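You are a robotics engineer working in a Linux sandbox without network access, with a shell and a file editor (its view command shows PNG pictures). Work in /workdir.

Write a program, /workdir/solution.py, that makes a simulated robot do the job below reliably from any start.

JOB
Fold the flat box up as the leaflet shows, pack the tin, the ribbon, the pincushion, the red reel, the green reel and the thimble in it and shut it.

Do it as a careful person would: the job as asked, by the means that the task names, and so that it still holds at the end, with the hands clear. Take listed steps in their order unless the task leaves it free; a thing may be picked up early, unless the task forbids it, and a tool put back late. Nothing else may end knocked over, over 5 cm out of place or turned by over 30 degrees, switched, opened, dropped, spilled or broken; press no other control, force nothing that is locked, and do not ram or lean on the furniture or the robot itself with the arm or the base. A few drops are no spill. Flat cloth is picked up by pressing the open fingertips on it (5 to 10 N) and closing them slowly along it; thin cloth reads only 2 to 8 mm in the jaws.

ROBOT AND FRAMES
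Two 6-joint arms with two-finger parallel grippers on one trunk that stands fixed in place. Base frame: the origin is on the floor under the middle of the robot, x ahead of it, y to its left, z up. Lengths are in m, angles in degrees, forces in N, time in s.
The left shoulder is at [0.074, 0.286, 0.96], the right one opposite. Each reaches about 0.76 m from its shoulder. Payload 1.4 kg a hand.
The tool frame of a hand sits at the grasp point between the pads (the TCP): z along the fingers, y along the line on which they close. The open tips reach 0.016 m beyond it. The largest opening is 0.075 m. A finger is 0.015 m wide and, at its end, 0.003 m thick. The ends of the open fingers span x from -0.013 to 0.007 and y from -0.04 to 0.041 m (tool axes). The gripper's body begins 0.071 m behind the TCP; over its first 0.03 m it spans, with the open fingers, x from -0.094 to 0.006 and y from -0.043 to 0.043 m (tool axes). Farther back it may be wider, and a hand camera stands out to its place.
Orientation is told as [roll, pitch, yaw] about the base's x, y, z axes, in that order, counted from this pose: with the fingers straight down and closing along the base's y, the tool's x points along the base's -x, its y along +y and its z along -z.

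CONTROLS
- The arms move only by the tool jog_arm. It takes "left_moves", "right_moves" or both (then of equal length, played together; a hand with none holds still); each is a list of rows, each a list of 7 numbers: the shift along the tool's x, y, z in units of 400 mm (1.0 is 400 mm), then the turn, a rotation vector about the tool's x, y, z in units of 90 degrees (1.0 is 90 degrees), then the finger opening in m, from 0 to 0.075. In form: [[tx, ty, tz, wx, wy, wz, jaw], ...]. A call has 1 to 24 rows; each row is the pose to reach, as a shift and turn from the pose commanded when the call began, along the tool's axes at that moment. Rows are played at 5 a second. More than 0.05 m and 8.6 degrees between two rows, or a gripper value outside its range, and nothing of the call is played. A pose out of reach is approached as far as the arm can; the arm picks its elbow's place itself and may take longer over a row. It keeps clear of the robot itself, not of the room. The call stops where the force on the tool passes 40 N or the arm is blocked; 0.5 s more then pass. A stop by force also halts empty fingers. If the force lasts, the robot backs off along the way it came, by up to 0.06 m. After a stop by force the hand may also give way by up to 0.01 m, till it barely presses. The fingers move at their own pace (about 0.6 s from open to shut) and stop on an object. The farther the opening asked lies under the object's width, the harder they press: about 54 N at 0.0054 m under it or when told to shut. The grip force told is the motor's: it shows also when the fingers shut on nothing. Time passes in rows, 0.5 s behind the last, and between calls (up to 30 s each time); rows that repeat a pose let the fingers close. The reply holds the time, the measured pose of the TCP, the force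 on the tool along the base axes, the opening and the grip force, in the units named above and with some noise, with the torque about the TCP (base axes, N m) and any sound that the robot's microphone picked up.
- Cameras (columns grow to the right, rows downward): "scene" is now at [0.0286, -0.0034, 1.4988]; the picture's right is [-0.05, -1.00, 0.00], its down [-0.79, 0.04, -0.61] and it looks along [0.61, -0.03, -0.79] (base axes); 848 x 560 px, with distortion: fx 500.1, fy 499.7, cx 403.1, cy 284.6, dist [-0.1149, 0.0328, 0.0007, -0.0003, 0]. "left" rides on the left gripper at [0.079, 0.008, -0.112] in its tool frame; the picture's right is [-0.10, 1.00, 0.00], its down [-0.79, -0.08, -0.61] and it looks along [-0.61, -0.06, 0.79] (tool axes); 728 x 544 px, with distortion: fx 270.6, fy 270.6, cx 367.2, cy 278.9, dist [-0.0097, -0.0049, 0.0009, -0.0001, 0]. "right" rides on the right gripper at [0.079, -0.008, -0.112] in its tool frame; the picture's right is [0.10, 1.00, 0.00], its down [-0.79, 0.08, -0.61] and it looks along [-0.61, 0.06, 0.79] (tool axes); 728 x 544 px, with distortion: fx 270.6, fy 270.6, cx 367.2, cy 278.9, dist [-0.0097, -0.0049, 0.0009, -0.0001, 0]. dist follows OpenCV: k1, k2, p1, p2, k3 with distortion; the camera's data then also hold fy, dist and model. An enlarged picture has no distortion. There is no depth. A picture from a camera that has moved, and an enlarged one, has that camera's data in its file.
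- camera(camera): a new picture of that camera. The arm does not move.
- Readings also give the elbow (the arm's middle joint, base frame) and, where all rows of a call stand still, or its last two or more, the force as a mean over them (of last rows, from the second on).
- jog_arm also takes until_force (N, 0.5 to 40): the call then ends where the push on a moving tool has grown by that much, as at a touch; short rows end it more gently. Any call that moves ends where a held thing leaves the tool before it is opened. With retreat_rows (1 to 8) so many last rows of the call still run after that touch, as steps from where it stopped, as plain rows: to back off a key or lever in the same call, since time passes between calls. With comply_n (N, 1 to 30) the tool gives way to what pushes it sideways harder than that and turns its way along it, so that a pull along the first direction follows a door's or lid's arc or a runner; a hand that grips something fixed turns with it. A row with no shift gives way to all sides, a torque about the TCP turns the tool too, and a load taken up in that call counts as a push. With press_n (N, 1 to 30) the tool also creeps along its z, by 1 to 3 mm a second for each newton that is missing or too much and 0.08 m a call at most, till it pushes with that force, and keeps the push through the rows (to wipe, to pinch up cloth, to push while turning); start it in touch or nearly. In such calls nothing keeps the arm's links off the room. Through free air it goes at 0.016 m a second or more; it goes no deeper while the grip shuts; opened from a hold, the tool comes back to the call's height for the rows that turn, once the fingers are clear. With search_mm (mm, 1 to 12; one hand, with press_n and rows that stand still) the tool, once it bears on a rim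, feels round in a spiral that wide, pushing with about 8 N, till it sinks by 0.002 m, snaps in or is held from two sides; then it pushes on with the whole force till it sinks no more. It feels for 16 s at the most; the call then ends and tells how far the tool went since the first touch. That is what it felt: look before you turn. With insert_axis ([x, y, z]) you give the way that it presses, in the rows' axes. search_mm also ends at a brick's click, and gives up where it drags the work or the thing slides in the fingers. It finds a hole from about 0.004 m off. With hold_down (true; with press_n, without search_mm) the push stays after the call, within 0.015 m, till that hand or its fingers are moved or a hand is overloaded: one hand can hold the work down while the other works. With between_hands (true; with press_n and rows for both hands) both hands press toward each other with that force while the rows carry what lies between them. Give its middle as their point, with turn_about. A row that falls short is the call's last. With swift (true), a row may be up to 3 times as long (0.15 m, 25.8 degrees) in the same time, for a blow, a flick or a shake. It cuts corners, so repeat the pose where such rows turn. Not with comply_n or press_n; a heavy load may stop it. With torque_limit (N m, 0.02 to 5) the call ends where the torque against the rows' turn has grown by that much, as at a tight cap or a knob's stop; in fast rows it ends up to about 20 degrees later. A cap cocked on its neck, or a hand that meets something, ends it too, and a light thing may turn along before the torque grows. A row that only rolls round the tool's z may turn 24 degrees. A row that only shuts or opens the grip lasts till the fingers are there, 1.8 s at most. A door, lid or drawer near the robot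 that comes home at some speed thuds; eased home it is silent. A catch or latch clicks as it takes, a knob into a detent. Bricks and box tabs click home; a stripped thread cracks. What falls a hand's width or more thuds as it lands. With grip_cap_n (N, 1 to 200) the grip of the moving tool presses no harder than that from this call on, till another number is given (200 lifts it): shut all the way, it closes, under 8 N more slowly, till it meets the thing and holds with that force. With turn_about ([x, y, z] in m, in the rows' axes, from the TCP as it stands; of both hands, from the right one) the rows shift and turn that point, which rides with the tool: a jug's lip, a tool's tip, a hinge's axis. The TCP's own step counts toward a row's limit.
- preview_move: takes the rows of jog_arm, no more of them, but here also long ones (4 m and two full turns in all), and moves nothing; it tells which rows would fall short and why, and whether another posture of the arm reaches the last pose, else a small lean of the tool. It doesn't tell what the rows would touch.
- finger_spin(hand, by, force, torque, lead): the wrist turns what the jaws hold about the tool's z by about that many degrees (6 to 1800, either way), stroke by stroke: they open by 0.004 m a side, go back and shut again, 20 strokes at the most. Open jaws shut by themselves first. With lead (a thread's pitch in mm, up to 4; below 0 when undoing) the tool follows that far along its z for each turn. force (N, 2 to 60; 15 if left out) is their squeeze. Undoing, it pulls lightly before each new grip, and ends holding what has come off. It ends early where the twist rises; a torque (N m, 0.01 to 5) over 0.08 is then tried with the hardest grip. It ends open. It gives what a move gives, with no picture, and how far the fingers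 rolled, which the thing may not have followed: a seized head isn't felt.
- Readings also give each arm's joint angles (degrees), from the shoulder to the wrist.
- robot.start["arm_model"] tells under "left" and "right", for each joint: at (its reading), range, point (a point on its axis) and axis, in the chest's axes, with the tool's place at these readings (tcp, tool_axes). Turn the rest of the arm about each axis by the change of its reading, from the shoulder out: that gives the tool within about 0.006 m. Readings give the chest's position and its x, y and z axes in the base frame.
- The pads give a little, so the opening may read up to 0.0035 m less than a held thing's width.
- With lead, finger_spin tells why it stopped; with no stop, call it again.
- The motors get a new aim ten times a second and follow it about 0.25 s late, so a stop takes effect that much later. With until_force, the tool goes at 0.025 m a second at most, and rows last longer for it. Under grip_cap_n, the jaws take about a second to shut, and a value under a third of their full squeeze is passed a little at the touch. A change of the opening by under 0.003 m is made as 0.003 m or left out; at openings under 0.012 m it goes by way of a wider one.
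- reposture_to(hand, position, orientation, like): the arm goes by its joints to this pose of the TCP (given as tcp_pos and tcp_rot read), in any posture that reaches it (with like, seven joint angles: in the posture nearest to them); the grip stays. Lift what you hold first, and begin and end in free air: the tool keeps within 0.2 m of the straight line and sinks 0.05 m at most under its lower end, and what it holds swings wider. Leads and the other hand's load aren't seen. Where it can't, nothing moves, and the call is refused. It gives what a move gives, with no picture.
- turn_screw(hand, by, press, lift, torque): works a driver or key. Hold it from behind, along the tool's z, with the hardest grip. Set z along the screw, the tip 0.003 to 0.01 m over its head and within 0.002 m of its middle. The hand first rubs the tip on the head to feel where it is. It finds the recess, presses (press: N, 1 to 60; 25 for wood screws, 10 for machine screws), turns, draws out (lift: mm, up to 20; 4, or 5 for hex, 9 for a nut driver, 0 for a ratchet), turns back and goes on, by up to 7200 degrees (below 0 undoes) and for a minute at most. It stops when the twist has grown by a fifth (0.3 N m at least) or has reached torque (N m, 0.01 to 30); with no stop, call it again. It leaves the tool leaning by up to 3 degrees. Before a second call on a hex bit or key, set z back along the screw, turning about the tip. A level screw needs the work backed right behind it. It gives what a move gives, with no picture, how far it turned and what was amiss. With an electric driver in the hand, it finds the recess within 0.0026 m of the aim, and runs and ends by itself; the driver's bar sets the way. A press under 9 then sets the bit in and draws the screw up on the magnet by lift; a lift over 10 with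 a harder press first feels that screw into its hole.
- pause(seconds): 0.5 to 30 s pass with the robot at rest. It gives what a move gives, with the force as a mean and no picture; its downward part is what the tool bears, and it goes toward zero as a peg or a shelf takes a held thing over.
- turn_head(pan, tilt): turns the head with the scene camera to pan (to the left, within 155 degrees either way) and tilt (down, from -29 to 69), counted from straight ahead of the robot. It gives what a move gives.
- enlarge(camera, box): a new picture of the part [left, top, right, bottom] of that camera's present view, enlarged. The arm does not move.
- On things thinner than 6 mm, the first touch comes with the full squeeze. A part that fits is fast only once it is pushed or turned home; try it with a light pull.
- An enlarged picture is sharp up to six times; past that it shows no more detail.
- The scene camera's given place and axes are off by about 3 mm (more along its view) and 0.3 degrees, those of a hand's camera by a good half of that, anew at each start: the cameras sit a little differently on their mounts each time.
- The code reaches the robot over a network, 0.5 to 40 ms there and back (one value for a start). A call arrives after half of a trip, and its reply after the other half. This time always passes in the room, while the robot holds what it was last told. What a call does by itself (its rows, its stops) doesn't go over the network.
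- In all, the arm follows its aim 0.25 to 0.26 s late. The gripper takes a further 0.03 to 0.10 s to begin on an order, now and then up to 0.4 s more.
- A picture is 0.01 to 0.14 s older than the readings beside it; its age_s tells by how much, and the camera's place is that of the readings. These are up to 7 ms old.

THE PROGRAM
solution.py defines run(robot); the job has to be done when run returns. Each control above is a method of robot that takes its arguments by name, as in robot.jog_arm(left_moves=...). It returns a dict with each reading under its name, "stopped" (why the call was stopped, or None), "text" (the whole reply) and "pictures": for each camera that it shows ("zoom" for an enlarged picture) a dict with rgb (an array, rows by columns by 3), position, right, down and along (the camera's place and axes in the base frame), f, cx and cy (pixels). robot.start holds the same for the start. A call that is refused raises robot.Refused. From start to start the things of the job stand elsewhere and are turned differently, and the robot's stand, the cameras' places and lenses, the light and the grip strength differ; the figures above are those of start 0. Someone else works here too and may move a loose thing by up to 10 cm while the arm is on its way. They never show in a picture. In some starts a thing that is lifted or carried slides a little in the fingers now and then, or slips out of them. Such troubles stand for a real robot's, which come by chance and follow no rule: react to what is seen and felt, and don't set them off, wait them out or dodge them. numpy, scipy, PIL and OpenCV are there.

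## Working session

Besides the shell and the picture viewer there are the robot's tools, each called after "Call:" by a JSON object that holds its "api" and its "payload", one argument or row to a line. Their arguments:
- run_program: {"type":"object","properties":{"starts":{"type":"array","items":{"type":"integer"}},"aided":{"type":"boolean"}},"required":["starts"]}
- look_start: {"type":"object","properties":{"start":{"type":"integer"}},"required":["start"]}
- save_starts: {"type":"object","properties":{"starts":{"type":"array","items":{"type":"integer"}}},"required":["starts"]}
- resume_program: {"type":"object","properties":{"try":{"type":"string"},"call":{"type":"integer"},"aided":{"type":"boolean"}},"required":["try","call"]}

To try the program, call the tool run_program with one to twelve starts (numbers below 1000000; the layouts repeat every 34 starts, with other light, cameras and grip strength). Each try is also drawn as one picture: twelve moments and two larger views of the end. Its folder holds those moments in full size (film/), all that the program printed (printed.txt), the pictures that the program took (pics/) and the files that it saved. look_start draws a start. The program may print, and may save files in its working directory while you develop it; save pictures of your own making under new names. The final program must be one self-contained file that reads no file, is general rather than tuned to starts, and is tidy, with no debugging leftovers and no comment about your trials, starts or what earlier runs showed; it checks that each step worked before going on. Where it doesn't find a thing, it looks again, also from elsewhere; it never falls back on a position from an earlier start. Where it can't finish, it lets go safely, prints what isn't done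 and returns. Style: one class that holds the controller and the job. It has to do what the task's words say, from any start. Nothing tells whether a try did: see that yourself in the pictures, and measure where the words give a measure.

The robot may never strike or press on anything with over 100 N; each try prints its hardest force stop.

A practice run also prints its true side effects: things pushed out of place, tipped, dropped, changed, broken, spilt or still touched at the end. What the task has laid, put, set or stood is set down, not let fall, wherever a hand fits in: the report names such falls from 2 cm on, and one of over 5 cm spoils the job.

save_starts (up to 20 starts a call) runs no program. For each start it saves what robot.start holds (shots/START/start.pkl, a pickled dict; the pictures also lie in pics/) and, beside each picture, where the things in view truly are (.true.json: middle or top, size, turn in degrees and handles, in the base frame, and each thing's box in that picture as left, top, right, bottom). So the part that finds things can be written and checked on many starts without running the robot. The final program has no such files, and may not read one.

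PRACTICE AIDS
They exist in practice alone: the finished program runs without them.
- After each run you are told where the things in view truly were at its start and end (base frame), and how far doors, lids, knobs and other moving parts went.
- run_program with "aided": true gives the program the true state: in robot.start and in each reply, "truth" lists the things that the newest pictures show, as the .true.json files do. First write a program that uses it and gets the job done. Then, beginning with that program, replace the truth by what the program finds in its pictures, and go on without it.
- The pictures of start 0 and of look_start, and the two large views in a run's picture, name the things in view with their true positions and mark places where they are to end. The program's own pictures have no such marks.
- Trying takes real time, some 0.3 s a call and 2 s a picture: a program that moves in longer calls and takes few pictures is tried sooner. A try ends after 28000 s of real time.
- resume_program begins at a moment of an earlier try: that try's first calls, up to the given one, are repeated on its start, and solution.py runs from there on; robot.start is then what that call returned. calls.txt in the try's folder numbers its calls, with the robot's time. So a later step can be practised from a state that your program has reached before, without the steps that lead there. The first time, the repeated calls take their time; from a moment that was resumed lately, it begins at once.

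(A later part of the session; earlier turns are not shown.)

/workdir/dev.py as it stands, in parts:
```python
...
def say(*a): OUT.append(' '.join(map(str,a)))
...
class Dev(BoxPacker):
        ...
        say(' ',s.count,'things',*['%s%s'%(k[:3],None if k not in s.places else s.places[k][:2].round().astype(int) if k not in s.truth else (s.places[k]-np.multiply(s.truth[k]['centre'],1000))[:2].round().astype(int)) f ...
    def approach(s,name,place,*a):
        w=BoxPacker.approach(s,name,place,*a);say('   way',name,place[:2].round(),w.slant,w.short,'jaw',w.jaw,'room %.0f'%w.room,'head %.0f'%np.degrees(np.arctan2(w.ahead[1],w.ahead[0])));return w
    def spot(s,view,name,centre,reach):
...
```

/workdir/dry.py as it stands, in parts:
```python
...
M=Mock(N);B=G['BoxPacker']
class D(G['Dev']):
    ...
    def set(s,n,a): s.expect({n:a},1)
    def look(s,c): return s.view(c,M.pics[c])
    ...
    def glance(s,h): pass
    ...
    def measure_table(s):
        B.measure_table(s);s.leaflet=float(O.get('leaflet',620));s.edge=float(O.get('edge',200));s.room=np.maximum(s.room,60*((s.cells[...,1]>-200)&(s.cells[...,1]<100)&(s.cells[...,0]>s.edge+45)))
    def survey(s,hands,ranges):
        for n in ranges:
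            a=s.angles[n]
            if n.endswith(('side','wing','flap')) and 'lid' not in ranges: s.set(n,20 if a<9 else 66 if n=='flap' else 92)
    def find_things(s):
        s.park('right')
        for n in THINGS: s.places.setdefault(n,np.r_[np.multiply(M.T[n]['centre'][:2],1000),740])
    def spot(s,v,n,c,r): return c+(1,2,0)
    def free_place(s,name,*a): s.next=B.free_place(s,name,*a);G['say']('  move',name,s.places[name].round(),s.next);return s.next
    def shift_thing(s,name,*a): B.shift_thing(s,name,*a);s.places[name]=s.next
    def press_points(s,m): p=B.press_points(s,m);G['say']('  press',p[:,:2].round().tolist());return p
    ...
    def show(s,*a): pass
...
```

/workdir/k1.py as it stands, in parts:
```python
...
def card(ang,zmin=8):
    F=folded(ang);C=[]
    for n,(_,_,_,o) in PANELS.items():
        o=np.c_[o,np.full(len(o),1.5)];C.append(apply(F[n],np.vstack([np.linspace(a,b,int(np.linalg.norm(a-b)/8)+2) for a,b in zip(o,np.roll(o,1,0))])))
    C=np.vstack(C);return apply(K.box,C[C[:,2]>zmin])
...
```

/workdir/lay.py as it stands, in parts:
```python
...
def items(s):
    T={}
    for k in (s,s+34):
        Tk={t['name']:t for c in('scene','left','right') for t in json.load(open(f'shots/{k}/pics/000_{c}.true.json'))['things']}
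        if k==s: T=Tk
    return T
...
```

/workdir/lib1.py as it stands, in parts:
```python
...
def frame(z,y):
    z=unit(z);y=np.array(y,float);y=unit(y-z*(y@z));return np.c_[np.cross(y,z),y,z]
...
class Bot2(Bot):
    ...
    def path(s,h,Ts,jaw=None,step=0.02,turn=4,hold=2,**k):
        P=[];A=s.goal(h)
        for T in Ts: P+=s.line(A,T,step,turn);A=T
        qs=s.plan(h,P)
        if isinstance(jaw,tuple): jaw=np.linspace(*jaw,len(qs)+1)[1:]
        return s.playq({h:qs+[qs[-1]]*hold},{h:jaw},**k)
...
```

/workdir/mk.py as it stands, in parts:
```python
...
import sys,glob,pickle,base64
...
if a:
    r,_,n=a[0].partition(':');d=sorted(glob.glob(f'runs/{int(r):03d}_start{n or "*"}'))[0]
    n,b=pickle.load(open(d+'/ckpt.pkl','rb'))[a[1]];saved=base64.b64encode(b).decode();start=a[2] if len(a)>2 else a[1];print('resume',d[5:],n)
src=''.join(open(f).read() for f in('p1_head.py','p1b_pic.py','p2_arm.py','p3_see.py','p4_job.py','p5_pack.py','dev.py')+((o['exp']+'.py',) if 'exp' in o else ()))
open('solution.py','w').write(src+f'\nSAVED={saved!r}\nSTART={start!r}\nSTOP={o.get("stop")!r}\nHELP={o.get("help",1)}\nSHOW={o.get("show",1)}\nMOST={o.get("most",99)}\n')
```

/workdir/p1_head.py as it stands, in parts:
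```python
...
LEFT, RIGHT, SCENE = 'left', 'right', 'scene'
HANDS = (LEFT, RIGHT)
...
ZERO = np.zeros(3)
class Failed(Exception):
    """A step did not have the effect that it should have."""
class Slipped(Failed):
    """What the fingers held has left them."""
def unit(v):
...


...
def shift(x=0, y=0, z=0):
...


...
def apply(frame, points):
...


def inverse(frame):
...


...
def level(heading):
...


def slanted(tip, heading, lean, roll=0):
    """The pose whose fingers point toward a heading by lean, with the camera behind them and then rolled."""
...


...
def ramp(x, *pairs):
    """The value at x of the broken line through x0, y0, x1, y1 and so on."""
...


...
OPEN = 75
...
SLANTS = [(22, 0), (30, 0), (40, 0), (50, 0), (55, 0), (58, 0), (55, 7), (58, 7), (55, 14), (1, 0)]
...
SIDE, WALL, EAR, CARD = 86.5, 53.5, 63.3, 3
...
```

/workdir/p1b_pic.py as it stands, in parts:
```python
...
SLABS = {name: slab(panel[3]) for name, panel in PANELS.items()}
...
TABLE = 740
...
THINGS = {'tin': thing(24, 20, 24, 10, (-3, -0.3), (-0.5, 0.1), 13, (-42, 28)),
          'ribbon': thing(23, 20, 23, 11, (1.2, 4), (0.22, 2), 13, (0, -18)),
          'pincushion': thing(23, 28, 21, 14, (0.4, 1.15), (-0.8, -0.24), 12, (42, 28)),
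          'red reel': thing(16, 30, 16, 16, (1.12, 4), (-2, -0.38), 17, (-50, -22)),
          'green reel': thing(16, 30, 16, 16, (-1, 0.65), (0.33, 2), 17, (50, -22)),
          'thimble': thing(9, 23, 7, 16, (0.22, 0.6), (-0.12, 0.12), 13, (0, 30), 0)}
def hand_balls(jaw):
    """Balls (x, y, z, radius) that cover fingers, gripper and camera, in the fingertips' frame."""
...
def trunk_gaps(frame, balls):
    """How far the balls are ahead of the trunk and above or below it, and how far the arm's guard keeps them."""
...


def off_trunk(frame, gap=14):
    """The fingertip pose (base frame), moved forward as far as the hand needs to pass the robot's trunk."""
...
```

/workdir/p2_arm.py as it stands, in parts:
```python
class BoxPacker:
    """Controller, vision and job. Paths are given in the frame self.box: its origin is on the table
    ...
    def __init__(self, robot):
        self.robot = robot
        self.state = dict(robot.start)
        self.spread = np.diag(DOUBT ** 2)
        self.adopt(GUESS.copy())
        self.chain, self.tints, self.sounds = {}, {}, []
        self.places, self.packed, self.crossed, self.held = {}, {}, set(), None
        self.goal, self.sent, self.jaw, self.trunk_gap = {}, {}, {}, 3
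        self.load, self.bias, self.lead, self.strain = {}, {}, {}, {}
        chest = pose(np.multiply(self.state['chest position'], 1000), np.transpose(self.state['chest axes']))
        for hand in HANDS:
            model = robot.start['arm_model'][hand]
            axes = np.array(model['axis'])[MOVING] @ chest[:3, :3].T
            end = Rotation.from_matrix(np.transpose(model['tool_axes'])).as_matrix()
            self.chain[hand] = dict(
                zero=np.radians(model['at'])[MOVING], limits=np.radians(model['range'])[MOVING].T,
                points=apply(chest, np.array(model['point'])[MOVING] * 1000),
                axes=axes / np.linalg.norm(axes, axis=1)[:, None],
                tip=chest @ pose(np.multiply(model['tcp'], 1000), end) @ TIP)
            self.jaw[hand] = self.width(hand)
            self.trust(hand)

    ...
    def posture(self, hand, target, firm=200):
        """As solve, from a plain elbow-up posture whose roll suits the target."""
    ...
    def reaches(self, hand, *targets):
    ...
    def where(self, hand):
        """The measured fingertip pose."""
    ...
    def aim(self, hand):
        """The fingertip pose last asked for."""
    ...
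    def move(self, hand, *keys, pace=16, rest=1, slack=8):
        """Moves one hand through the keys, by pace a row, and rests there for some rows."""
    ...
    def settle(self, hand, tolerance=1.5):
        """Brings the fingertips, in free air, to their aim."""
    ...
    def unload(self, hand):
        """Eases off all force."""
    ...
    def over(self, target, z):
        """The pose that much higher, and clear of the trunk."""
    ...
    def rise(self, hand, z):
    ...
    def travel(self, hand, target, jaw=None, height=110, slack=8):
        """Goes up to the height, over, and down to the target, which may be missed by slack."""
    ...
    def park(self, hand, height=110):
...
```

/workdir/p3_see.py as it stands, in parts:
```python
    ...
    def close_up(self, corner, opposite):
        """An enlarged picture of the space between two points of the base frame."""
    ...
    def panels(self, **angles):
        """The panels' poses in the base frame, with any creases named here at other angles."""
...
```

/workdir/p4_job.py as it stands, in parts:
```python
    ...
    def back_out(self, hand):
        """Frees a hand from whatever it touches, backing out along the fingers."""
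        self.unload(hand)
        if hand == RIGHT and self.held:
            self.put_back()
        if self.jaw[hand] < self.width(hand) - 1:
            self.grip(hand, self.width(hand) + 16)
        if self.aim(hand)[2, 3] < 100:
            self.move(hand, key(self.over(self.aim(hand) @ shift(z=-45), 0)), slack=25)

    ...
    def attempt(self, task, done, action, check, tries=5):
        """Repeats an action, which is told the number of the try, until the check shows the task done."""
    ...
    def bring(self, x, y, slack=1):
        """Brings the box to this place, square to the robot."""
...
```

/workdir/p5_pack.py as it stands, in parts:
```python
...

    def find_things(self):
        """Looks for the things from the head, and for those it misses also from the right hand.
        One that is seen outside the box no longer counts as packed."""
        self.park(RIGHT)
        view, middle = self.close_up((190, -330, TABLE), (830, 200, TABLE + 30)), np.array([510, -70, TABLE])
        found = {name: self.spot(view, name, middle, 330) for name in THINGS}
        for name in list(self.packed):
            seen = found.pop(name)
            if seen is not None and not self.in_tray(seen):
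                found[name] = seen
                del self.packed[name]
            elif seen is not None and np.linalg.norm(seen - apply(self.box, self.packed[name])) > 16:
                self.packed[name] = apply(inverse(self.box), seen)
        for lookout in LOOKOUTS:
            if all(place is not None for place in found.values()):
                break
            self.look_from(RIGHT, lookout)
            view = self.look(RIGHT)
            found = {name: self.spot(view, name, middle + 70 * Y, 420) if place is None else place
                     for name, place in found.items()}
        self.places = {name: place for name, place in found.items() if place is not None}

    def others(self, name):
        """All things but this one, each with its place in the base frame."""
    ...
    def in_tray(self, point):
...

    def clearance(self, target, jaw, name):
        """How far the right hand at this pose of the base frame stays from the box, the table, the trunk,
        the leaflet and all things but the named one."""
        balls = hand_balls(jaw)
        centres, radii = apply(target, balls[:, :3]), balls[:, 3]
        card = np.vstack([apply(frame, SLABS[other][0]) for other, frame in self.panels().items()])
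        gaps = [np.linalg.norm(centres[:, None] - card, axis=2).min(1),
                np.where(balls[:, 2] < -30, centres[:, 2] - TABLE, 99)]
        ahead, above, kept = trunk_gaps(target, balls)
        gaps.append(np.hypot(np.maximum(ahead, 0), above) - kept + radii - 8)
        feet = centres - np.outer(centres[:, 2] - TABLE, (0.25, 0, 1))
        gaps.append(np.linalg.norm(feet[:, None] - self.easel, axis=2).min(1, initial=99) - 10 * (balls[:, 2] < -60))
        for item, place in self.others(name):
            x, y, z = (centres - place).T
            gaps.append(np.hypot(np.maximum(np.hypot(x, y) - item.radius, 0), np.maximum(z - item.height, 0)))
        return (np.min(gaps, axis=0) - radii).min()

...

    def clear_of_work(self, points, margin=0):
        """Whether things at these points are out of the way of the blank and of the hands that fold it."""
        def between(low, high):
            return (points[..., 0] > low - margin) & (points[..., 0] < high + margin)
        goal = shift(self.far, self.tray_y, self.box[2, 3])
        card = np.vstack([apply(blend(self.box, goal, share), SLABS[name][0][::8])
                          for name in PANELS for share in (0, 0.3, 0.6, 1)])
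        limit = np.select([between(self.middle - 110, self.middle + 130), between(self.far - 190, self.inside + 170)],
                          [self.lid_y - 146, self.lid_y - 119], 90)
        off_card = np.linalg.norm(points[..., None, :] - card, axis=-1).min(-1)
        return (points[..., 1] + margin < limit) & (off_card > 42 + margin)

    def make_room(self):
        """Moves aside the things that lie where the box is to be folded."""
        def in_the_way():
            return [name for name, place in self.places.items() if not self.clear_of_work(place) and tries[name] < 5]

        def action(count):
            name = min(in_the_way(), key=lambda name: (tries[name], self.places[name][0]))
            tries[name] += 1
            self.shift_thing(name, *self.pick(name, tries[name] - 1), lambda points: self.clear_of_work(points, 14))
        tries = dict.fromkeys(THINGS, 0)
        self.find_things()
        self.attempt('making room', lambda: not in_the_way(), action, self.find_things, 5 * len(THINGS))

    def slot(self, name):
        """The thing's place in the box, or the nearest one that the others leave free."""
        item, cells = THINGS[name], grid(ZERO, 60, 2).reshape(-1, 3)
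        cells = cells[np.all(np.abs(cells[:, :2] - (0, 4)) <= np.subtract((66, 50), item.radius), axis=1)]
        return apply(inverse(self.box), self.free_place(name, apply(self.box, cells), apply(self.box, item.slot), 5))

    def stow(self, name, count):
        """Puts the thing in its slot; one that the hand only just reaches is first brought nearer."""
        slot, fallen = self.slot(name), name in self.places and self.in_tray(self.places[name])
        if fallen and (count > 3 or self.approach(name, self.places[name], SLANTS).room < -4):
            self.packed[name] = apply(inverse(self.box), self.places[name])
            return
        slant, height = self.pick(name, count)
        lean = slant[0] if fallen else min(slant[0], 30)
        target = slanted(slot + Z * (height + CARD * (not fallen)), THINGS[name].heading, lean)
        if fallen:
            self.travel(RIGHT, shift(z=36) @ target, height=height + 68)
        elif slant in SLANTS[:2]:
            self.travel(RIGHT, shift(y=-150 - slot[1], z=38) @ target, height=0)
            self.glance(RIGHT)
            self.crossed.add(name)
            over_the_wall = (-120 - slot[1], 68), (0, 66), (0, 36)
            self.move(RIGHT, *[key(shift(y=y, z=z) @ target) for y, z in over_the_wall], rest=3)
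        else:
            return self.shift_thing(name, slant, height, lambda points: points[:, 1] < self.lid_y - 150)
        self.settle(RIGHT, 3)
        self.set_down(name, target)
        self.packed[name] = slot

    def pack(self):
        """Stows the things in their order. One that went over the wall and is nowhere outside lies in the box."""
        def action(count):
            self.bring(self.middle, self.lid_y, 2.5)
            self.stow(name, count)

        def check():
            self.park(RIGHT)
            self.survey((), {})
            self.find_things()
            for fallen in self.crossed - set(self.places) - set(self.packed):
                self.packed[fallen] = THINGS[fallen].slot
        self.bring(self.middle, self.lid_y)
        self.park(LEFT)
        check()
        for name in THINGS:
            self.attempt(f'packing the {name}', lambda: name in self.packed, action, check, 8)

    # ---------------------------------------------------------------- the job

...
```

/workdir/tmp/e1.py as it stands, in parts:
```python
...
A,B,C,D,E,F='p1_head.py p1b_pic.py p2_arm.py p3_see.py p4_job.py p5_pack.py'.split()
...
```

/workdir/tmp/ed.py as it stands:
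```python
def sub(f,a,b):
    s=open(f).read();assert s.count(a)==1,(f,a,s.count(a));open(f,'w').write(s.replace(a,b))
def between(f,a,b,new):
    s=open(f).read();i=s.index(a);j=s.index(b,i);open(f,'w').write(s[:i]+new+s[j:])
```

```bash
cd /workdir && cat > tmp/e80.py <<'E'
import sys;sys.path.insert(0,'tmp')
from ed import *
f='p5_pack.py'
sub('p2_arm.py',"self.places, self.packed, self.crossed, self.held = {}, {}, set(), None","self.places, self.packed, self.crossed, self.held = {}, {}, set(), {}")
sub('p4_job.py',"""        if hand == RIGHT and self.held:
            self.put_back()
""","""        if hand in self.held:
            self.put_back(hand)
""")
sub(f,'''    def find_things(self):
        """Looks for the things from the head, and for those it misses also from the right hand.
        One that is seen outside the box no longer counts as packed."""
        self.park(RIGHT)
        view, middle = self.close_up((190, -330, TABLE), (830, 200, TABLE + 30)), np.array([510, -70, TABLE])
''','''    def card(self):
        """Points along all edges of the box, in the base frame."""
        return np.vstack([apply(frame, SLABS[name][0]) for name, frame in self.panels().items()])

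    def headroom(self, hand, least):
        """How high a hand goes to and from the things: the left one has to pass over the box."""
        return max(least, self.card()[:, 2].max() - TABLE + 40) if hand == LEFT else least

    def stand_back(self):
        for hand in HANDS:
            self.park(hand, self.headroom(hand, 110))

    def find_things(self):
        """Looks for the things from the head, and for those it misses also from the right hand.
        One that is seen outside the box no longer counts as packed."""
        self.stand_back()
        view, middle = self.close_up((190, -330, TABLE), (830, 260, TABLE + 30)), np.array([510, -70, TABLE])
''')
between(f,'    def clearance(','    def free_place(','''    def distance(self, hand, points):
        """How far points of the base frame are from the hand's shoulder, as seen from above."""
        return np.linalg.norm((points - self.chain[hand]['points'][0])[..., :2], axis=-1)

    def taker(self, name):
        """The hand that takes the thing: the right one, unless it is at the end of its reach and the left is not."""
        if name not in self.places:
            raise Failed(f'the {name} is not to be seen')
        left, right = [self.distance(hand, self.places[name]) for hand in HANDS]
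        return LEFT if right > max(685, left + 15) else RIGHT

    def clearance(self, target, jaw, name):
        """How far a hand at this pose of the base frame stays from the box, the table, the trunk,
        the leaflet and all things but the named one."""
        balls = hand_balls(jaw)
        centres, radii = apply(target, balls[:, :3]), balls[:, 3]
        gaps = [np.linalg.norm(centres[:, None] - self.card(), axis=2).min(1),
                np.where(balls[:, 2] < -30, centres[:, 2] - TABLE, 99)]
        ahead, above, kept = trunk_gaps(target, balls)
        gaps.append(np.hypot(np.maximum(ahead, 0), above) - kept + radii - 8)
        feet = centres - np.outer(centres[:, 2] - TABLE, (0.25, 0, 1))
        gaps.append(np.linalg.norm(feet[:, None] - self.easel, axis=2).min(1, initial=99) - 10 * (balls[:, 2] < -60))
        for item, place in self.others(name):
            x, y, z = (centres - place).T
            gaps.append(np.hypot(np.maximum(np.hypot(x, y) - item.radius, 0), np.maximum(z - item.height, 0)))
        return (np.min(gaps, axis=0) - radii).min()

    def approach(self, hand, name, place, slants, swerve=0):
        """How the hand best gets round the thing at this place: its pose (base frame), opening and slant.
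        It comes from the shoulder, or that many degrees beside that if it can."""
        item, options = THINGS[name], []
        away = (place - self.chain[hand]['points'][0])[:2]
        radial = np.degrees(np.arctan2(away[1], away[0]))
        for lean, short in slants:
            tip = place + Z * max(item.grasp, ramp(lean, 45, 0, 50, 8, 55, 17, 58, 26))
            for heading in radial + np.arange(-120, 121, 10) if tip[2] - place[2] < item.height - 2 else ():
                target = slanted(tip - short * level(heading), heading, lean)
                poses = [target, off_trunk(shift(z=50) @ target), *[off_trunk(target @ shift(z=z)) for z in (-50, -25)]]
                if all(self.posture(hand, frame)[1] < 3 for frame in poses[:2]):
                    for jaw in (min(OPEN, 2 * item.radius + 30), 2 * item.radius + 16):
                        room = min(self.clearance(frame, jaw, name) for frame in poses)
                        cost = 2 * short + abs(lean - 30) / 4 - jaw / 5
                        cost += abs(heading - radial - swerve) / (4 if swerve else 40)
                        options.append((min(room, 10) + min(room, 3) * 3 - cost, SimpleNamespace(
                            pose=target, jaw=jaw, slant=(lean, 0), ahead=level(heading), short=short, room=room)))
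        if not options:
            raise Failed(f'the {name} is out of reach')
        return max(options, key=lambda option: option[0])[1]

    def side_error(self, hand, name, way):
        """How far beside its place the thing stands, as seen from the hand that is about to take it."""
        view, place = self.look(hand), self.places[name]
        seen = self.spot(view, name, place, 130)
        if seen is None:
            return ZERO
        eye = self.eye(view)[0][:3, 3]
        error = (eye + (seen - eye) * ((place - eye) @ way.ahead) / ((seen - eye) @ way.ahead) - place) * (1, 1, 0)
        if np.linalg.norm(error) > 16 or way.slant[0] <= 40 and abs((seen - place) @ way.ahead) > 26:
            raise Failed(f'the {name} has been moved')
        return error

    def pick(self, hand, name, count):
        """Takes the thing up; tells the fingers' slant and their height on it. Leaning fingers hold behind
        their tips and so go beyond its middle."""
        place, item = self.places[name], THINGS[name]
        way = self.approach(hand, name, place, SLANTS, (0, 0, 0, 30, -30)[count % 5])
        if hand == LEFT:
            self.stand_back()
        self.travel(hand, self.over(inverse(self.box) @ way.pose @ shift(z=-50), 0), way.jaw, self.headroom(hand, 80))
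        beyond = ramp(way.slant[0], 20, 1, 40, 4, 50, 12) + (0, 0, 7, -6)[count % 4]
        error = self.side_error(hand, name, way) + way.ahead * beyond
        for short in range(-way.short, 40):
            target = inverse(self.box) @ shift(*error - short * way.ahead) @ way.pose
            if self.reaches(hand, target):
                break
        self.move(hand, *[key(self.over(target @ shift(z=z), 0), rows=2) for z in (-50, -25)],
                  key(shift(z=7) @ target, rows=4), rest=4)
        self.settle(hand, 4)
        self.move(hand, key(target, rows=3), rest=2)
        width = self.grip(hand, 0, 18)
        self.show('picked', hand)  # DEV
        least = 2 * item.radius - 5 - max(0, way.short + short - beyond / 2) if count < 3 else item.radius
        if not least < width < 2 * item.radius + 6:
            raise Failed(f'the fingers hold {width:.0f} mm instead of the {name}')
        grip = self.where(hand)
        self.held[hand] = name, self.box @ grip
        self.rise(hand, 68 if self.in_tray(place) else 40)
        return way.slant, grip[2, 3]

    def lower(self, hand, target):
        """Lowers the held thing until it stands, and tells how far above the pose that is."""
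        self.move(hand, key(shift(z=6) @ target, rows=5), key(target, force=-2.5 * Z, rows=4), rest=3, slack=25)
        return (self.where(hand) - target)[2, 3]

    def set_down(self, hand, name, target):
        """Lowers the held thing to the pose, or beside it if it lands on a neighbour, lets go and backs out."""
        if self.lower(hand, target) > 10 and self.others(name):
            here = self.where(hand)[:3, 3]
            away = min(((here - apply(inverse(self.box), place)) * (1, 1, 0) for _, place in self.others(name)),
                       key=np.linalg.norm)
            target = shift(*5 * unit(away)) @ target
            self.unload(hand)
            self.move(hand, key(shift(z=28) @ target, rows=4), rest=2, slack=25)
            self.lower(hand, target)
        self.show('set', hand)  # DEV
        width = self.width(hand)
        if width < THINGS[name].radius:
            raise Slipped(f'the {name} has slipped')
        del self.held[hand]
        self.move(hand, key(self.aim(hand), rows=2))
        self.grip(hand, width + 8)
        self.move(hand, key(self.over(self.aim(hand) @ shift(z=-25), 8)), slack=25)
        self.rise(hand, 40)

    def put_back(self, hand):
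        """Returns a thing that is still held to where it was taken."""
        name, origin = self.held[hand]
        if self.grip(hand, 0, 18) > THINGS[name].radius:
            self.travel(hand, shift(z=35) @ inverse(self.box) @ origin, height=self.headroom(hand, 75), slack=60)
            self.set_down(hand, name, inverse(self.box) @ origin)
        self.held.pop(hand, None)

''')
between(f,'    def shift_thing(','    def clear_of_work(','''    def shift_thing(self, hand, name, slant, height, allowed):
        """Sets the held thing down at a free place of the table where the right hand works with ease."""
        cells = self.cells[self.room > THINGS[name].radius + 19]
        distance = np.maximum(self.distance(hand, cells), self.distance(RIGHT, cells))
        cells = cells[(cells[:, 0] > 300) & (distance < ramp(slant[0], 0, 450, 30, 590)) & allowed(cells)]
        place = self.free_place(name, cells, self.places[name], 36, 10)
        target = inverse(self.box) @ self.approach(hand, name, place, [slant]).pose
        target[2, 3] = height
        self.travel(hand, shift(z=40) @ target, height=self.headroom(hand, 0))
        self.set_down(hand, name, target)

''')
between(f,'    def make_room(','    def slot(','''    def make_room(self):
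        """Moves aside the things that lie where the box is to be folded or where only the left hand gets them."""
        def in_the_way():
            return [name for name, place in self.places.items()
                    if (self.taker(name) == LEFT or not self.clear_of_work(place)) and tries[name] < 5]

        def action(count):
            name = min(in_the_way(), key=lambda name: (tries[name], self.places[name][0]))
            hand = self.taker(name)
            tries[name] += 1
            self.shift_thing(hand, name, *self.pick(hand, name, tries[name] - 1),
                             lambda points: self.clear_of_work(points, 14))
        tries = dict.fromkeys(THINGS, 0)
        self.find_things()
        self.attempt('making room', lambda: not in_the_way(), action, self.find_things, 5 * len(THINGS))

''')
between(f,'    def stow(','    # ---------------------------------------------------------------- the job','''    def stow(self, name, count):
        """Puts the thing in its slot; one that the right hand reaches only just, or not, is first brought nearer."""
        hand, slot = self.taker(name), self.slot(name)
        fallen = self.in_tray(self.places[name])
        if fallen and (count > 3 or self.approach(RIGHT, name, self.places[name], SLANTS).room < -4):
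            self.packed[name] = apply(inverse(self.box), self.places[name])
            return
        slant, height = self.pick(hand, name, count)
        lean = slant[0] if fallen else min(slant[0], 30)
        target = slanted(slot + Z * (height + CARD * (not fallen)), THINGS[name].heading, lean)
        if fallen:
            self.travel(RIGHT, shift(z=36) @ target, height=height + 68)
        elif hand == RIGHT and slant in SLANTS[:2]:
            self.travel(RIGHT, shift(y=-150 - slot[1], z=38) @ target, height=0)
            self.glance(RIGHT)
            self.crossed.add(name)
            over_the_wall = (-120 - slot[1], 68), (0, 66), (0, 36)
            self.move(RIGHT, *[key(shift(y=y, z=z) @ target) for y, z in over_the_wall], rest=3)
        else:
            return self.shift_thing(hand, name, slant, height, lambda points: points[:, 1] < self.lid_y - 150)
        self.settle(RIGHT, 3)
        self.set_down(RIGHT, name, target)
        self.packed[name] = slot

    def pack(self):
        """Stows the things in their order. One that went over the wall and is nowhere outside lies in the box."""
        def action(count):
            self.bring(self.middle, self.lid_y, 2.5)
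            self.stow(name, count)

        def check():
            self.stand_back()
            self.survey((), {})
            self.find_things()
            for fallen in self.crossed - set(self.places) - set(self.packed):
                self.packed[fallen] = THINGS[fallen].slot
        self.bring(self.middle, self.lid_y)
        check()
        for name in THINGS:
            self.attempt(f'packing the {name}', lambda: name in self.packed, action, check, 8)

''')
sub('dev.py',"""    def approach(s,name,place,*a):
        w=BoxPacker.approach(s,name,place,*a);say('   way',name""","""    def approach(s,hand,name,place,*a):
        w=BoxPacker.approach(s,hand,name,place,*a);say('   way',hand,name""")
sub('dry.py',"def shift_thing(s,name,*a): B.shift_thing(s,name,*a);","def shift_thing(s,h,name,*a): B.shift_thing(s,h,name,*a);")
sub('dry.py',"""        s.park('right')
        for n in THINGS: s.places.setdefault(n,np.r_[np.multiply(M.T[n]['centre'][:2],1000),740])
""","""        s.stand_back()
        for n in THINGS: s.places.setdefault(n,np.r_[np.multiply(M.T[n]['centre'][:2],1000),740])
        for k in('room','pack'):
            if M.name==k and k in O: n,x,y=O.pop(k).split(',');s.places[n.replace('_',' ')]=np.array([float(x),float(y),740])
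""")
E
python3 tmp/e80.py && awk 'length>120{print FILENAME": "FNR}' p*.py; python3 mk.py help=0 most=6; grep -h edge runs/078_start21/* 2>/dev/null | head -2; sed -i "s/B.measure_table(s);s.leaflet=/B.measure_table(s);G['say']('  table',s.edge,s.leaflet);s.leaflet=/" dry.py; time python3 dry.py 21 edge=300 leaflet=700 stop=place -v
```

```text
    edges = np.array([(x, y, -1) for x in (0, -0.95) for y in (0.29, -0.29)]) @ axes.T
    lengths = np.clip((height - corners[:, 2]) / np.maximum(edges[:, 2], 0.1), 0, 70) if height else np.zeros(4)
  bear   guard 0 
  room   leaf 15 guard 0 
place done mr1 mr2 | 0 troubles, 127 calls 14 s
   restate r(-58,-639,197.4) e(-0,0,0) w75.0 f(-0,-0,0)
  table 283.0 580.0
  edge 300 leaflet 700 far 395 near 404 [ 0.   0.   0.   0.   0.   0.  -0.   0.7  0.7 -0.1  0.   0.  -0.   0.7  0.7 -0.1  0.  -0. ] None
 > making room 0 37
   way right tin [414. -13.] (30, 0) 0 jaw 75 room 33 head 39
  move tin [414. -13. 740.] [400. -70. 740.]
   way right tin [400. -70.] (30, 0) 0 jaw 75 room 28 head 34
 > making room 1 65
   way right red reel [511.  22.] (30, 0) 0 jaw 62 room 43 head 36
  move red reel [511.  22. 740.] [540. -40. 740.]
   way right red reel [540. -40.] (30, 0) 0 jaw 62 room 33 head 28
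 > making room 2 93
   way left green reel [663. 162.] (30, 0) 0 jaw 62 room 43 head -13
  move green reel [663. 162. 740.] [ 420. -145.  740.]
   way left green reel [ 420. -145.] (30, 0) 0 jaw 62 room 10 head -51
sum 476.26146
real	0m13.893s
user	0m12.599s
sys	0m1.528s
```

```bash
cd /workdir && python3 mk.py help=0 most=6 stop=far && echo ok
```

```text
ok
```

Call:
{"api": "run_program", "payload": {
  "starts": [3421,3455,3489,3523,3557,3591],
  "aided": true
}}

```text
start 3421: the program ran to its end; ended at 211 s after 192 calls; force stops 0; side effects: none; picture: runs/080_start3421/film.png
truly, at the start (base frame, m): flat box middle [0.437, 0.275, 0.741], turned 4.0 degrees; tin middle [0.414, -0.013, 0.75], turned 137.0 degrees; flat box inside top [0.437, 0.277, 0.743], turned 4.0 degrees; ribbon middle [0.614, -0.056, 0.75], turned -146.0 degrees; pincushion middle [0.479, -0.098, 0.754], turned 18.0 degrees; red reel middle [0.511, 0.022, 0.755], turned -118.0 degrees; green reel middle [0.663, 0.162, 0.755], turned 76.0 degrees; thimble middle [0.576, -0.143, 0.751], turned -99.0 degrees; flat box left side middle [0.324, 0.268, 0.741], turned to -0.0 degrees (shut 90.0, open 0.0); flat box left front ear middle [0.33, 0.176, 0.741], turned to -0.0 degrees (shut 90.0, open 0.0); flat box front wall middle [0.443, 0.182, 0.741], turned to -0.0 degrees (shut 90.0, open 0.0); flat box left back ear middle [0.318, 0.36, 0.741], turned to 0.0 degrees (shut 90.0, open 0.0); flat box wall top middle [0.445, 0.152, 0.741], turned to -0.0 degrees (shut 90.0, open 0.0); flat box back wall middle [0.431, 0.368, 0.741], turned to -0.0 degrees (shut 90.0, open 0.0); flat box inner wall middle [0.447, 0.123, 0.741], turned to -0.0 degrees (shut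 90.0, open 0.0); flat box right side middle [0.55, 0.282, 0.741], turned to -0.0 degrees (shut 90.0, open 0.0)
truly, at the end (base frame, m): flat box middle [0.398, 0.232, 0.742], turned 2.0 degrees; tin middle [0.39, -0.067, 0.75], turned 132.0 degrees; flat box inside top [0.398, 0.233, 0.743], turned 2.0 degrees; ribbon middle [0.614, -0.056, 0.75], turned -146.0 degrees; pincushion middle [0.479, -0.098, 0.754], turned 18.0 degrees; red reel middle [0.528, -0.06, 0.755], turned -111.0 degrees; green reel middle [0.32, -0.105, 0.755], turned 33.0 degrees; thimble middle [0.576, -0.143, 0.751], turned -99.0 degrees; flat box inner wall middle [0.402, 0.079, 0.741], turned to 0.0 degrees (shut 90.0, open 0.0); flat box wall top middle [0.401, 0.108, 0.742], turned to -0.0 degrees (shut 90.0, open 0.0); flat box lid flap middle [0.389, 0.496, 0.742], turned to 0.0 degrees (shut 90.0, open 0.0); flat box front wall middle [0.4, 0.138, 0.742], turned to -0.0 degrees (shut 90.0, open 0.0); flat box lid middle [0.392, 0.413, 0.742], turned to 0.0 degrees (shut 90.0, open 0.0); flat box left lid wing middle [0.29, 0.413, 0.742], turned to 0.1 degrees (shut 90.0, open 0.0); flat box left front ear middle [0.288, 0.136, 0.742], turned to 0.0 degrees (shut 90.0, open 0.0); flat box right front ear middle [0.513, 0.143, 0.742], turned to 0.0 degrees (shut 90.0, open 0.0)
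truly, parts that move: flat box left side turns from 90 (shut) to 0 (open) degrees: -0 at the start, -0 to -0 on the way, 0 at the end; flat box left front ear turns from 90 (shut) to 0 (open) degrees: -0 at the start, -0 to -0 on the way, 0 at the end; flat box front wall turns from 90 (shut) to 0 (open) degrees: -0 at the start, -0 to -0 on the way, -0 at the end; flat box left back ear turns from 90 (shut) to 0 (open) degrees: 0 at the start, 0 to 0 on the way, 0 at the end; flat box wall top turns from 90 (shut) to 0 (open) degrees: -0 at the start, -0 to -0 on the way, -0 at the end; flat box back wall turns from 90 (shut) to 0 (open) degrees: -0 at the start, -0 to -0 on the way, -0 at the end; flat box inner wall turns from 90 (shut) to 0 (open) degrees: -0 at the start, -0 to -0 on the way, 0 at the end; flat box right side turns from 90 (shut) to 0 (open) degrees: -0 at the start, -0 to -0 on the way, -0 at the end
far done mr1 mr2 | 0 troubles, 192 calls 178 s

start 3455: the program ran to its end; ended at 211 s after 190 calls; force stops 0; side effects: none; picture: runs/080_start3455/film.png
truly, at the start (base frame, m): flat box middle [0.437, 0.275, 0.741], turned 4.0 degrees; tin middle [0.414, -0.013, 0.75], turned 137.0 degrees; flat box inside top [0.437, 0.277, 0.743], turned 4.0 degrees; ribbon middle [0.614, -0.056, 0.75], turned -146.0 degrees; pincushion middle [0.479, -0.099, 0.754], turned 18.0 degrees; red reel middle [0.511, 0.022, 0.755], turned -118.0 degrees; green reel middle [0.663, 0.162, 0.755], turned 76.0 degrees; thimble middle [0.576, -0.144, 0.751], turned -99.0 degrees; flat box left front ear middle [0.33, 0.176, 0.741], turned to -0.0 degrees (shut 90.0, open 0.0); flat box left side middle [0.324, 0.268, 0.741],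 turned to -0.0 degrees (shut 90.0, open 0.0); flat box front wall middle [0.443, 0.182, 0.741], turned to -0.0 degrees (shut 90.0, open 0.0); flat box wall top middle [0.445, 0.152, 0.741], turned to -0.0 degrees (shut 90.0, open 0.0); flat box inner wall middle [0.447, 0.123, 0.741], turned to -0.0 degrees (shut 90.0, open 0.0); flat box left back ear middle [0.319, 0.36, 0.741], turned to 0.0 degrees (shut 90.0, open 0.0); flat box back wall middle [0.431, 0.368, 0.741], turned to -0.0 degrees (shut 90.0, open 0.0); flat box right front ear middle [0.556, 0.19, 0.741], turned to -0.0 degrees (shut 90.0, open 0.0)
truly, at the end (base frame, m): flat box middle [0.391, 0.224, 0.742], turned 1.0 degrees; tin middle [0.395, -0.067, 0.75], turned 132.0 degrees; flat box inside top [0.391, 0.226, 0.743], turned 1.0 degrees; ribbon middle [0.614, -0.056, 0.75], turned -146.0 degrees; pincushion middle [0.479, -0.099, 0.754], turned 18.0 degrees; red reel middle [0.532, -0.052, 0.755], turned -119.0 degrees; green reel middle [0.324, -0.094, 0.755], turned 33.0 degrees; thimble middle [0.576, -0.144, 0.751], turned -99.0 degrees; flat box inner wall middle [0.395, 0.072, 0.741], turned to 0.0 degrees (shut 90.0, open 0.0); flat box wall top middle [0.394, 0.101, 0.742], turned to -0.0 degrees (shut 90.0, open 0.0); flat box lid flap middle [0.385, 0.489, 0.742], turned to 0.0 degrees (shut 90.0, open 0.0); flat box front wall middle [0.393, 0.131, 0.742], turned to -0.0 degrees (shut 90.0, open 0.0); flat box lid middle [0.387, 0.405, 0.741], turned to 0.0 degrees (shut 90.0, open 0.0); flat box left lid wing middle [0.285, 0.406, 0.742], turned to 0.0 degrees (shut 90.0, open 0.0); flat box left front ear middle [0.28, 0.129, 0.742], turned to 0.0 degrees (shut 90.0, open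 0.0); flat box right front ear middle [0.506, 0.134, 0.742], turned to 0.0 degrees (shut 90.0, open 0.0)
truly, parts that move: flat box left front ear turns from 90 (shut) to 0 (open) degrees: -0 at the start, -0 to -0 on the way, 0 at the end; flat box left side turns from 90 (shut) to 0 (open) degrees: -0 at the start, -0 to -0 on the way, 0 at the end; flat box front wall turns from 90 (shut) to 0 (open) degrees: -0 at the start, -0 to -0 on the way, -0 at the end; flat box wall top turns from 90 (shut) to 0 (open) degrees: -0 at the start, -0 to -0 on the way, -0 at the end; flat box inner wall turns from 90 (shut) to 0 (open) degrees: -0 at the start, -0 to -0 on the way, 0 at the end; flat box left back ear turns from 90 (shut) to 0 (open) degrees: 0 at the start, 0 to 0 on the way, 0 at the end; flat box back wall turns from 90 (shut) to 0 (open) degrees: -0 at the start, -0 to -0 on the way, -0 at the end; flat box right front ear turns from 90 (shut) to 0 (open) degrees: -0 at the start, -0 to -0 on the way, 0 at the end
far done mr1 mr2 | 0 troubles, 190 calls 175 s

start 3489: the program ran to its end; ended at 219 s after 194 calls; force stops 0; side effects: none; picture: runs/080_start3489/film.png
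truly, at the start (base frame, m): flat box middle [0.437, 0.275, 0.741], turned 4.0 degrees; tin middle [0.414, -0.013, 0.75], turned 137.0 degrees; flat box inside top [0.437, 0.277, 0.743], turned 4.0 degrees; ribbon middle [0.614, -0.056, 0.75], turned -146.0 degrees; pincushion middle [0.479, -0.099, 0.754], turned 18.0 degrees; red reel middle [0.511, 0.022, 0.755], turned -118.0 degrees; green reel middle [0.663, 0.162, 0.755], turned 76.0 degrees; thimble middle [0.576, -0.144, 0.751], turned -99.0 degrees; flat box left front ear middle [0.33, 0.176, 0.741], turned to -0.0 degrees (shut 90.0, open 0.0); flat box left side middle [0.324, 0.268, 0.741], turned to -0.0 degrees (shut 90.0, open 0.0); flat box front wall middle [0.443, 0.182, 0.741], turned to -0.0 degrees (shut 90.0, open 0.0); flat box wall top middle [0.445, 0.152, 0.741], turned to -0.0 degrees (shut 90.0, open 0.0); flat box inner wall middle [0.447, 0.123, 0.741], turned to -0.0 degrees (shut 90.0, open 0.0); flat box left back ear middle [0.319, 0.36, 0.741], turned to 0.0 degrees (shut 90.0, open 0.0); flat box back wall middle [0.431, 0.368, 0.741], turned to -0.0 degrees (shut 90.0, open 0.0); flat box right front ear middle [0.556, 0.19, 0.741], turned to -0.0 degrees (shut 90.0, open 0.0)
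truly, at the end (base frame, m): flat box middle [0.394, 0.23, 0.742], turned 2.0 degrees; tin middle [0.325, -0.064, 0.75], turned 125.0 degrees; flat box inside top [0.394, 0.231, 0.743], turned 2.0 degrees; ribbon middle [0.614, -0.056, 0.75], turned -146.0 degrees; pincushion middle [0.479, -0.099, 0.754], turned 18.0 degrees; red reel middle [0.535, -0.04, 0.755], turned -126.0 degrees; green reel middle [0.408, -0.063, 0.755], turned 43.0 degrees; thimble middle [0.576, -0.144, 0.751], turned -99.0 degrees; flat box inner wall middle [0.401, 0.077, 0.741], turned to 0.0 degrees (shut 90.0, open 0.0); flat box wall top middle [0.4, 0.107, 0.742], turned to -0.0 degrees (shut 90.0, open 0.0); flat box lid flap middle [0.383, 0.494, 0.742], turned to 0.0 degrees (shut 90.0, open 0.0); flat box front wall middle [0.398, 0.136, 0.742], turned to -0.0 degrees (shut 90.0, open 0.0); flat box lid middle [0.387, 0.411, 0.741], turned to 0.0 degrees (shut 90.0, open 0.0); flat box left lid wing middle [0.285, 0.409, 0.742], turned to 0.1 degrees (shut 90.0, open 0.0); flat box left front ear middle [0.285, 0.132, 0.742], turned to 0.0 degrees (shut 90.0, open 0.0); flat box right front ear middle [0.511, 0.142, 0.742], turned to 0.0 degrees (shut 90.0, open 0.0)
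truly, parts that move: flat box left front ear turns from 90 (shut) to 0 (open) degrees: -0 at the start, -0 to -0 on the way, 0 at the end; flat box left side turns from 90 (shut) to 0 (open) degrees: -0 at the start, -0 to -0 on the way, 0 at the end; flat box front wall turns from 90 (shut) to 0 (open) degrees: -0 at the start, -0 to -0 on the way, -0 at the end; flat box wall top turns from 90 (shut) to 0 (open) degrees: -0 at the start, -0 to -0 on the way, -0 at the end; flat box inner wall turns from 90 (shut) to 0 (open) degrees: -0 at the start, -0 to -0 on the way, 0 at the end; flat box left back ear turns from 90 (shut) to 0 (open) degrees: 0 at the start, 0 to 0 on the way, 0 at the end; flat box back wall turns from 90 (shut) to 0 (open) degrees: -0 at the start, -0 to -0 on the way, -0 at the end; flat box right front ear turns from 90 (shut) to 0 (open) degrees: -0 at the start, -0 to -0 on the way, 0 at the end
far done mr1 mr2 mr3 | 1 troubles, 194 calls 188 s

start 3523: the program ran to its end; ended at 207 s after 194 calls; force stops 0; side effects: none; picture: runs/080_start3523/film.png
truly, at the start (base frame, m): flat box middle [0.437, 0.275, 0.741], turned 4.0 degrees; tin middle [0.414, -0.013, 0.75], turned 137.0 degrees; flat box inside top [0.437, 0.277, 0.743], turned 4.0 degrees; ribbon middle [0.614, -0.056, 0.75], turned -146.0 degrees; pincushion middle [0.479, -0.098, 0.754], turned 18.0 degrees; red reel middle [0.511, 0.022, 0.755], turned -118.0 degrees; green reel middle [0.663, 0.162, 0.755], turned 76.0 degrees; thimble middle [0.576, -0.143, 0.751], turned -99.0 degrees; flat box left front ear middle [0.33, 0.176, 0.741], turned to -0.0 degrees (shut 90.0, open 0.0); flat box left side middle [0.324, 0.268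, 0.741], turned to -0.0 degrees (shut 90.0, open 0.0); flat box front wall middle [0.443, 0.182, 0.741], turned to -0.0 degrees (shut 90.0, open 0.0); flat box wall top middle [0.445, 0.152, 0.741], turned to -0.0 degrees (shut 90.0, open 0.0); flat box inner wall middle [0.447, 0.123, 0.741], turned to -0.0 degrees (shut 90.0, open 0.0); flat box left back ear middle [0.318, 0.36, 0.741], turned to 0.0 degrees (shut 90.0, open 0.0); flat box back wall middle [0.431, 0.368, 0.741], turned to -0.0 degrees (shut 90.0, open 0.0); flat box right front ear middle [0.556, 0.19, 0.741], turned to -0.0 degrees (shut 90.0, open 0.0)
truly, at the end (base frame, m): flat box middle [0.4, 0.233, 0.742], turned 2.0 degrees; tin middle [0.395, -0.063, 0.75], turned 132.0 degrees; flat box inside top [0.4, 0.235, 0.743], turned 2.0 degrees; ribbon middle [0.614, -0.056, 0.75], turned -146.0 degrees; pincushion middle [0.47, -0.111, 0.754], turned 11.0 degrees; red reel middle [0.507, -0.095, 0.755], turned -110.0 degrees; green reel middle [0.359, -0.133, 0.755], turned 33.0 degrees; thimble middle [0.576, -0.143, 0.751], turned -99.0 degrees; flat box inner wall middle [0.406, 0.08, 0.742], turned to 0.0 degrees (shut 90.0, open 0.0); flat box wall top middle [0.405, 0.11, 0.742], turned to -0.0 degrees (shut 90.0, open 0.0); flat box lid flap middle [0.39, 0.497, 0.742], turned to 0.2 degrees (shut 90.0, open 0.0); flat box lid middle [0.393, 0.414, 0.741], turned to 0.0 degrees (shut 90.0, open 0.0); flat box front wall middle [0.404, 0.14, 0.742], turned to 0.0 degrees (shut 90.0, open 0.0); flat box left lid wing middle [0.292, 0.413, 0.742], turned to 0.1 degrees (shut 90.0, open 0.0); flat box left front ear middle [0.291, 0.136, 0.742], turned to 0.0 degrees (shut 90.0, open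 0.0); flat box right front ear middle [0.516, 0.145, 0.742], turned to 0.0 degrees (shut 90.0, open 0.0)
truly, parts that move: flat box left front ear turns from 90 (shut) to 0 (open) degrees: -0 at the start, -0 to -0 on the way, 0 at the end; flat box left side turns from 90 (shut) to 0 (open) degrees: -0 at the start, -0 to -0 on the way, 0 at the end; flat box front wall turns from 90 (shut) to 0 (open) degrees: -0 at the start, -0 to -0 on the way, 0 at the end; flat box wall top turns from 90 (shut) to 0 (open) degrees: -0 at the start, -0 to -0 on the way, -0 at the end; flat box inner wall turns from 90 (shut) to 0 (open) degrees: -0 at the start, -0 to -0 on the way, 0 at the end; flat box left back ear turns from 90 (shut) to 0 (open) degrees: 0 at the start, 0 to 0 on the way, 0 at the end; flat box back wall turns from 90 (shut) to 0 (open) degrees: -0 at the start, -0 to -0 on the way, -0 at the end; flat box right front ear turns from 90 (shut) to 0 (open) degrees: -0 at the start, -0 to -0 on the way, 0 at the end
far done mr1 mr2 | 0 troubles, 194 calls 176 s

start 3557: the program ran to its end; ended at 192 s after 174 calls; force stops 0; side effects: none; picture: runs/080_start3557/film.png
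truly, at the start (base frame, m): flat box middle [0.437, 0.275, 0.741], turned 4.0 degrees; tin middle [0.414, -0.013, 0.75], turned 137.0 degrees; flat box inside top [0.437, 0.277, 0.743], turned 4.0 degrees; ribbon middle [0.614, -0.056, 0.75], turned -146.0 degrees; pincushion middle [0.479, -0.099, 0.754], turned 18.0 degrees; red reel middle [0.511, 0.022, 0.755], turned -118.0 degrees; green reel middle [0.663, 0.162, 0.755], turned 76.0 degrees; thimble middle [0.576, -0.144, 0.751], turned -99.0 degrees; flat box left front ear middle [0.33, 0.176, 0.741], turned to -0.0 degrees (shut 90.0, open 0.0); flat box left side middle [0.324, 0.268, 0.741], turned to -0.0 degrees (shut 90.0, open 0.0); flat box front wall middle [0.443, 0.182, 0.741], turned to -0.0 degrees (shut 90.0, open 0.0); flat box wall top middle [0.445, 0.152, 0.741], turned to -0.0 degrees (shut 90.0, open 0.0); flat box inner wall middle [0.447, 0.123, 0.741], turned to -0.0 degrees (shut 90.0, open 0.0); flat box left back ear middle [0.319, 0.36, 0.741], turned to 0.0 degrees (shut 90.0, open 0.0); flat box back wall middle [0.431, 0.368, 0.741], turned to -0.0 degrees (shut 90.0, open 0.0); flat box right front ear middle [0.556, 0.19, 0.741], turned to -0.0 degrees (shut 90.0, open 0.0)
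truly, at the end (base frame, m): flat box middle [0.394, 0.23, 0.742], turned 2.0 degrees; tin middle [0.371, -0.05, 0.75], turned 137.0 degrees; flat box inside top [0.394, 0.232, 0.743], turned 2.0 degrees; ribbon middle [0.614, -0.056, 0.75], turned -146.0 degrees; pincushion middle [0.475, -0.102, 0.754], turned 17.0 degrees; red reel middle [0.519, -0.09, 0.755], turned -116.0 degrees; green reel middle [0.399, -0.119, 0.755], turned 38.0 degrees; thimble middle [0.576, -0.144, 0.751], turned -99.0 degrees; flat box inner wall middle [0.398, 0.078, 0.741], turned to 0.0 degrees (shut 90.0, open 0.0); flat box wall top middle [0.397, 0.107, 0.742], turned to -0.0 degrees (shut 90.0, open 0.0); flat box lid flap middle [0.387, 0.495, 0.742], turned to 0.0 degrees (shut 90.0, open 0.0); flat box front wall middle [0.397, 0.137, 0.742], turned to 0.0 degrees (shut 90.0, open 0.0); flat box lid middle [0.389, 0.411, 0.741], turned to 0.0 degrees (shut 90.0, open 0.0); flat box left lid wing middle [0.287, 0.412, 0.742], turned to 0.1 degrees (shut 90.0, open 0.0); flat box left front ear middle [0.284, 0.134, 0.742], turned to 0.0 degrees (shut 90.0, open 0.0); flat box right front ear middle [0.51, 0.141, 0.742], turned to 0.0 degrees (shut 90.0, open 0.0)
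truly, parts that move: flat box left front ear turns from 90 (shut) to 0 (open) degrees: -0 at the start, -0 to -0 on the way, 0 at the end; flat box left side turns from 90 (shut) to 0 (open) degrees: -0 at the start, -0 to -0 on the way, 0 at the end; flat box front wall turns from 90 (shut) to 0 (open) degrees: -0 at the start, -0 to -0 on the way, 0 at the end; flat box wall top turns from 90 (shut) to 0 (open) degrees: -0 at the start, -0 to -0 on the way, -0 at the end; flat box inner wall turns from 90 (shut) to 0 (open) degrees: -0 at the start, -0 to -0 on the way, 0 at the end; flat box left back ear turns from 90 (shut) to 0 (open) degrees: 0 at the start, 0 to 0 on the way, 0 at the end; flat box back wall turns from 90 (shut) to 0 (open) degrees: -0 at the start, -0 to -0 on the way, -0 at the end; flat box right front ear turns from 90 (shut) to 0 (open) degrees: -0 at the start, -0 to -0 on the way, 0 at the end
far done mr1 mr2 | 1 troubles, 174 calls 156 s

start 3591: the program ran to its end; ended at 207 s after 190 calls; force stops 0; side effects: none; picture: runs/080_start3591/film.png
truly, at the start (base frame, m): flat box middle [0.437, 0.275, 0.741], turned 4.0 degrees; tin middle [0.414, -0.013, 0.75], turned 137.0 degrees; flat box inside top [0.437, 0.277, 0.743], turned 4.0 degrees; ribbon middle [0.614, -0.056, 0.75], turned -146.0 degrees; pincushion middle [0.479, -0.099, 0.754], turned 18.0 degrees; red reel middle [0.511, 0.022, 0.755], turned -118.0 degrees; green reel middle [0.663, 0.162, 0.755], turned 76.0 degrees; thimble middle [0.576, -0.144, 0.751], turned -99.0 degrees; flat box left side middle [0.324, 0.268, 0.741], turned to -0.0 degrees (shut 90.0, open 0.0); flat box left front ear middle [0.33, 0.176, 0.741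], turned to -0.0 degrees (shut 90.0, open 0.0); flat box left back ear middle [0.319, 0.36, 0.741], turned to 0.0 degrees (shut 90.0, open 0.0); flat box front wall middle [0.443, 0.182, 0.741], turned to -0.0 degrees (shut 90.0, open 0.0); flat box wall top middle [0.445, 0.152, 0.741], turned to -0.0 degrees (shut 90.0, open 0.0); flat box inner wall middle [0.447, 0.123, 0.741], turned to -0.0 degrees (shut 90.0, open 0.0); flat box back wall middle [0.431, 0.368, 0.741], turned to -0.0 degrees (shut 90.0, open 0.0); flat box left lid wing middle [0.324, 0.453, 0.741], turned to 0.0 degrees (shut 90.0, open 0.0)
truly, at the end (base frame, m): flat box middle [0.392, 0.225, 0.742], turned 2.0 degrees; tin middle [0.393, -0.065, 0.75], turned 132.0 degrees; flat box inside top [0.392, 0.227, 0.743], turned 2.0 degrees; ribbon middle [0.614, -0.056, 0.75], turned -146.0 degrees; pincushion middle [0.479, -0.099, 0.754], turned 18.0 degrees; red reel middle [0.526, -0.057, 0.755], turned -114.0 degrees; green reel middle [0.324, -0.101, 0.755], turned 33.0 degrees; thimble middle [0.576, -0.144, 0.751], turned -99.0 degrees; flat box inner wall middle [0.397, 0.073, 0.741], turned to 0.0 degrees (shut 90.0, open 0.0); flat box wall top middle [0.396, 0.102, 0.742], turned to -0.0 degrees (shut 90.0, open 0.0); flat box lid flap middle [0.384, 0.49, 0.742], turned to 0.2 degrees (shut 90.0, open 0.0); flat box front wall middle [0.395, 0.132, 0.742], turned to -0.0 degrees (shut 90.0, open 0.0); flat box lid middle [0.387, 0.407, 0.742], turned to 0.0 degrees (shut 90.0, open 0.0); flat box left lid wing middle [0.285, 0.407, 0.742], turned to 0.0 degrees (shut 90.0, open 0.0); flat box left front ear middle [0.282, 0.13, 0.742], turned to 0.0 degrees (shut 90.0, open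 0.0); flat box right front ear middle [0.508, 0.136, 0.742], turned to 0.0 degrees (shut 90.0, open 0.0)
truly, parts that move: flat box left side turns from 90 (shut) to 0 (open) degrees: -0 at the start, -0 to -0 on the way, 0 at the end; flat box left front ear turns from 90 (shut) to 0 (open) degrees: -0 at the start, -0 to -0 on the way, 0 at the end; flat box left back ear turns from 90 (shut) to 0 (open) degrees: 0 at the start, 0 to 0 on the way, 0 at the end; flat box front wall turns from 90 (shut) to 0 (open) degrees: -0 at the start, -0 to -0 on the way, -0 at the end; flat box wall top turns from 90 (shut) to 0 (open) degrees: -0 at the start, -0 to -0 on the way, -0 at the end; flat box inner wall turns from 90 (shut) to 0 (open) degrees: -0 at the start, -0 to -0 on the way, 0 at the end; flat box back wall turns from 90 (shut) to 0 (open) degrees: -0 at the start, -0 to -0 on the way, -0 at the end; flat box left lid wing turns from 90 (shut) to 0 (open) degrees: 0 at the start, 0 to 0 on the way, 0 at the end
far done mr1 mr2 | 0 troubles, 190 calls 170 s
```

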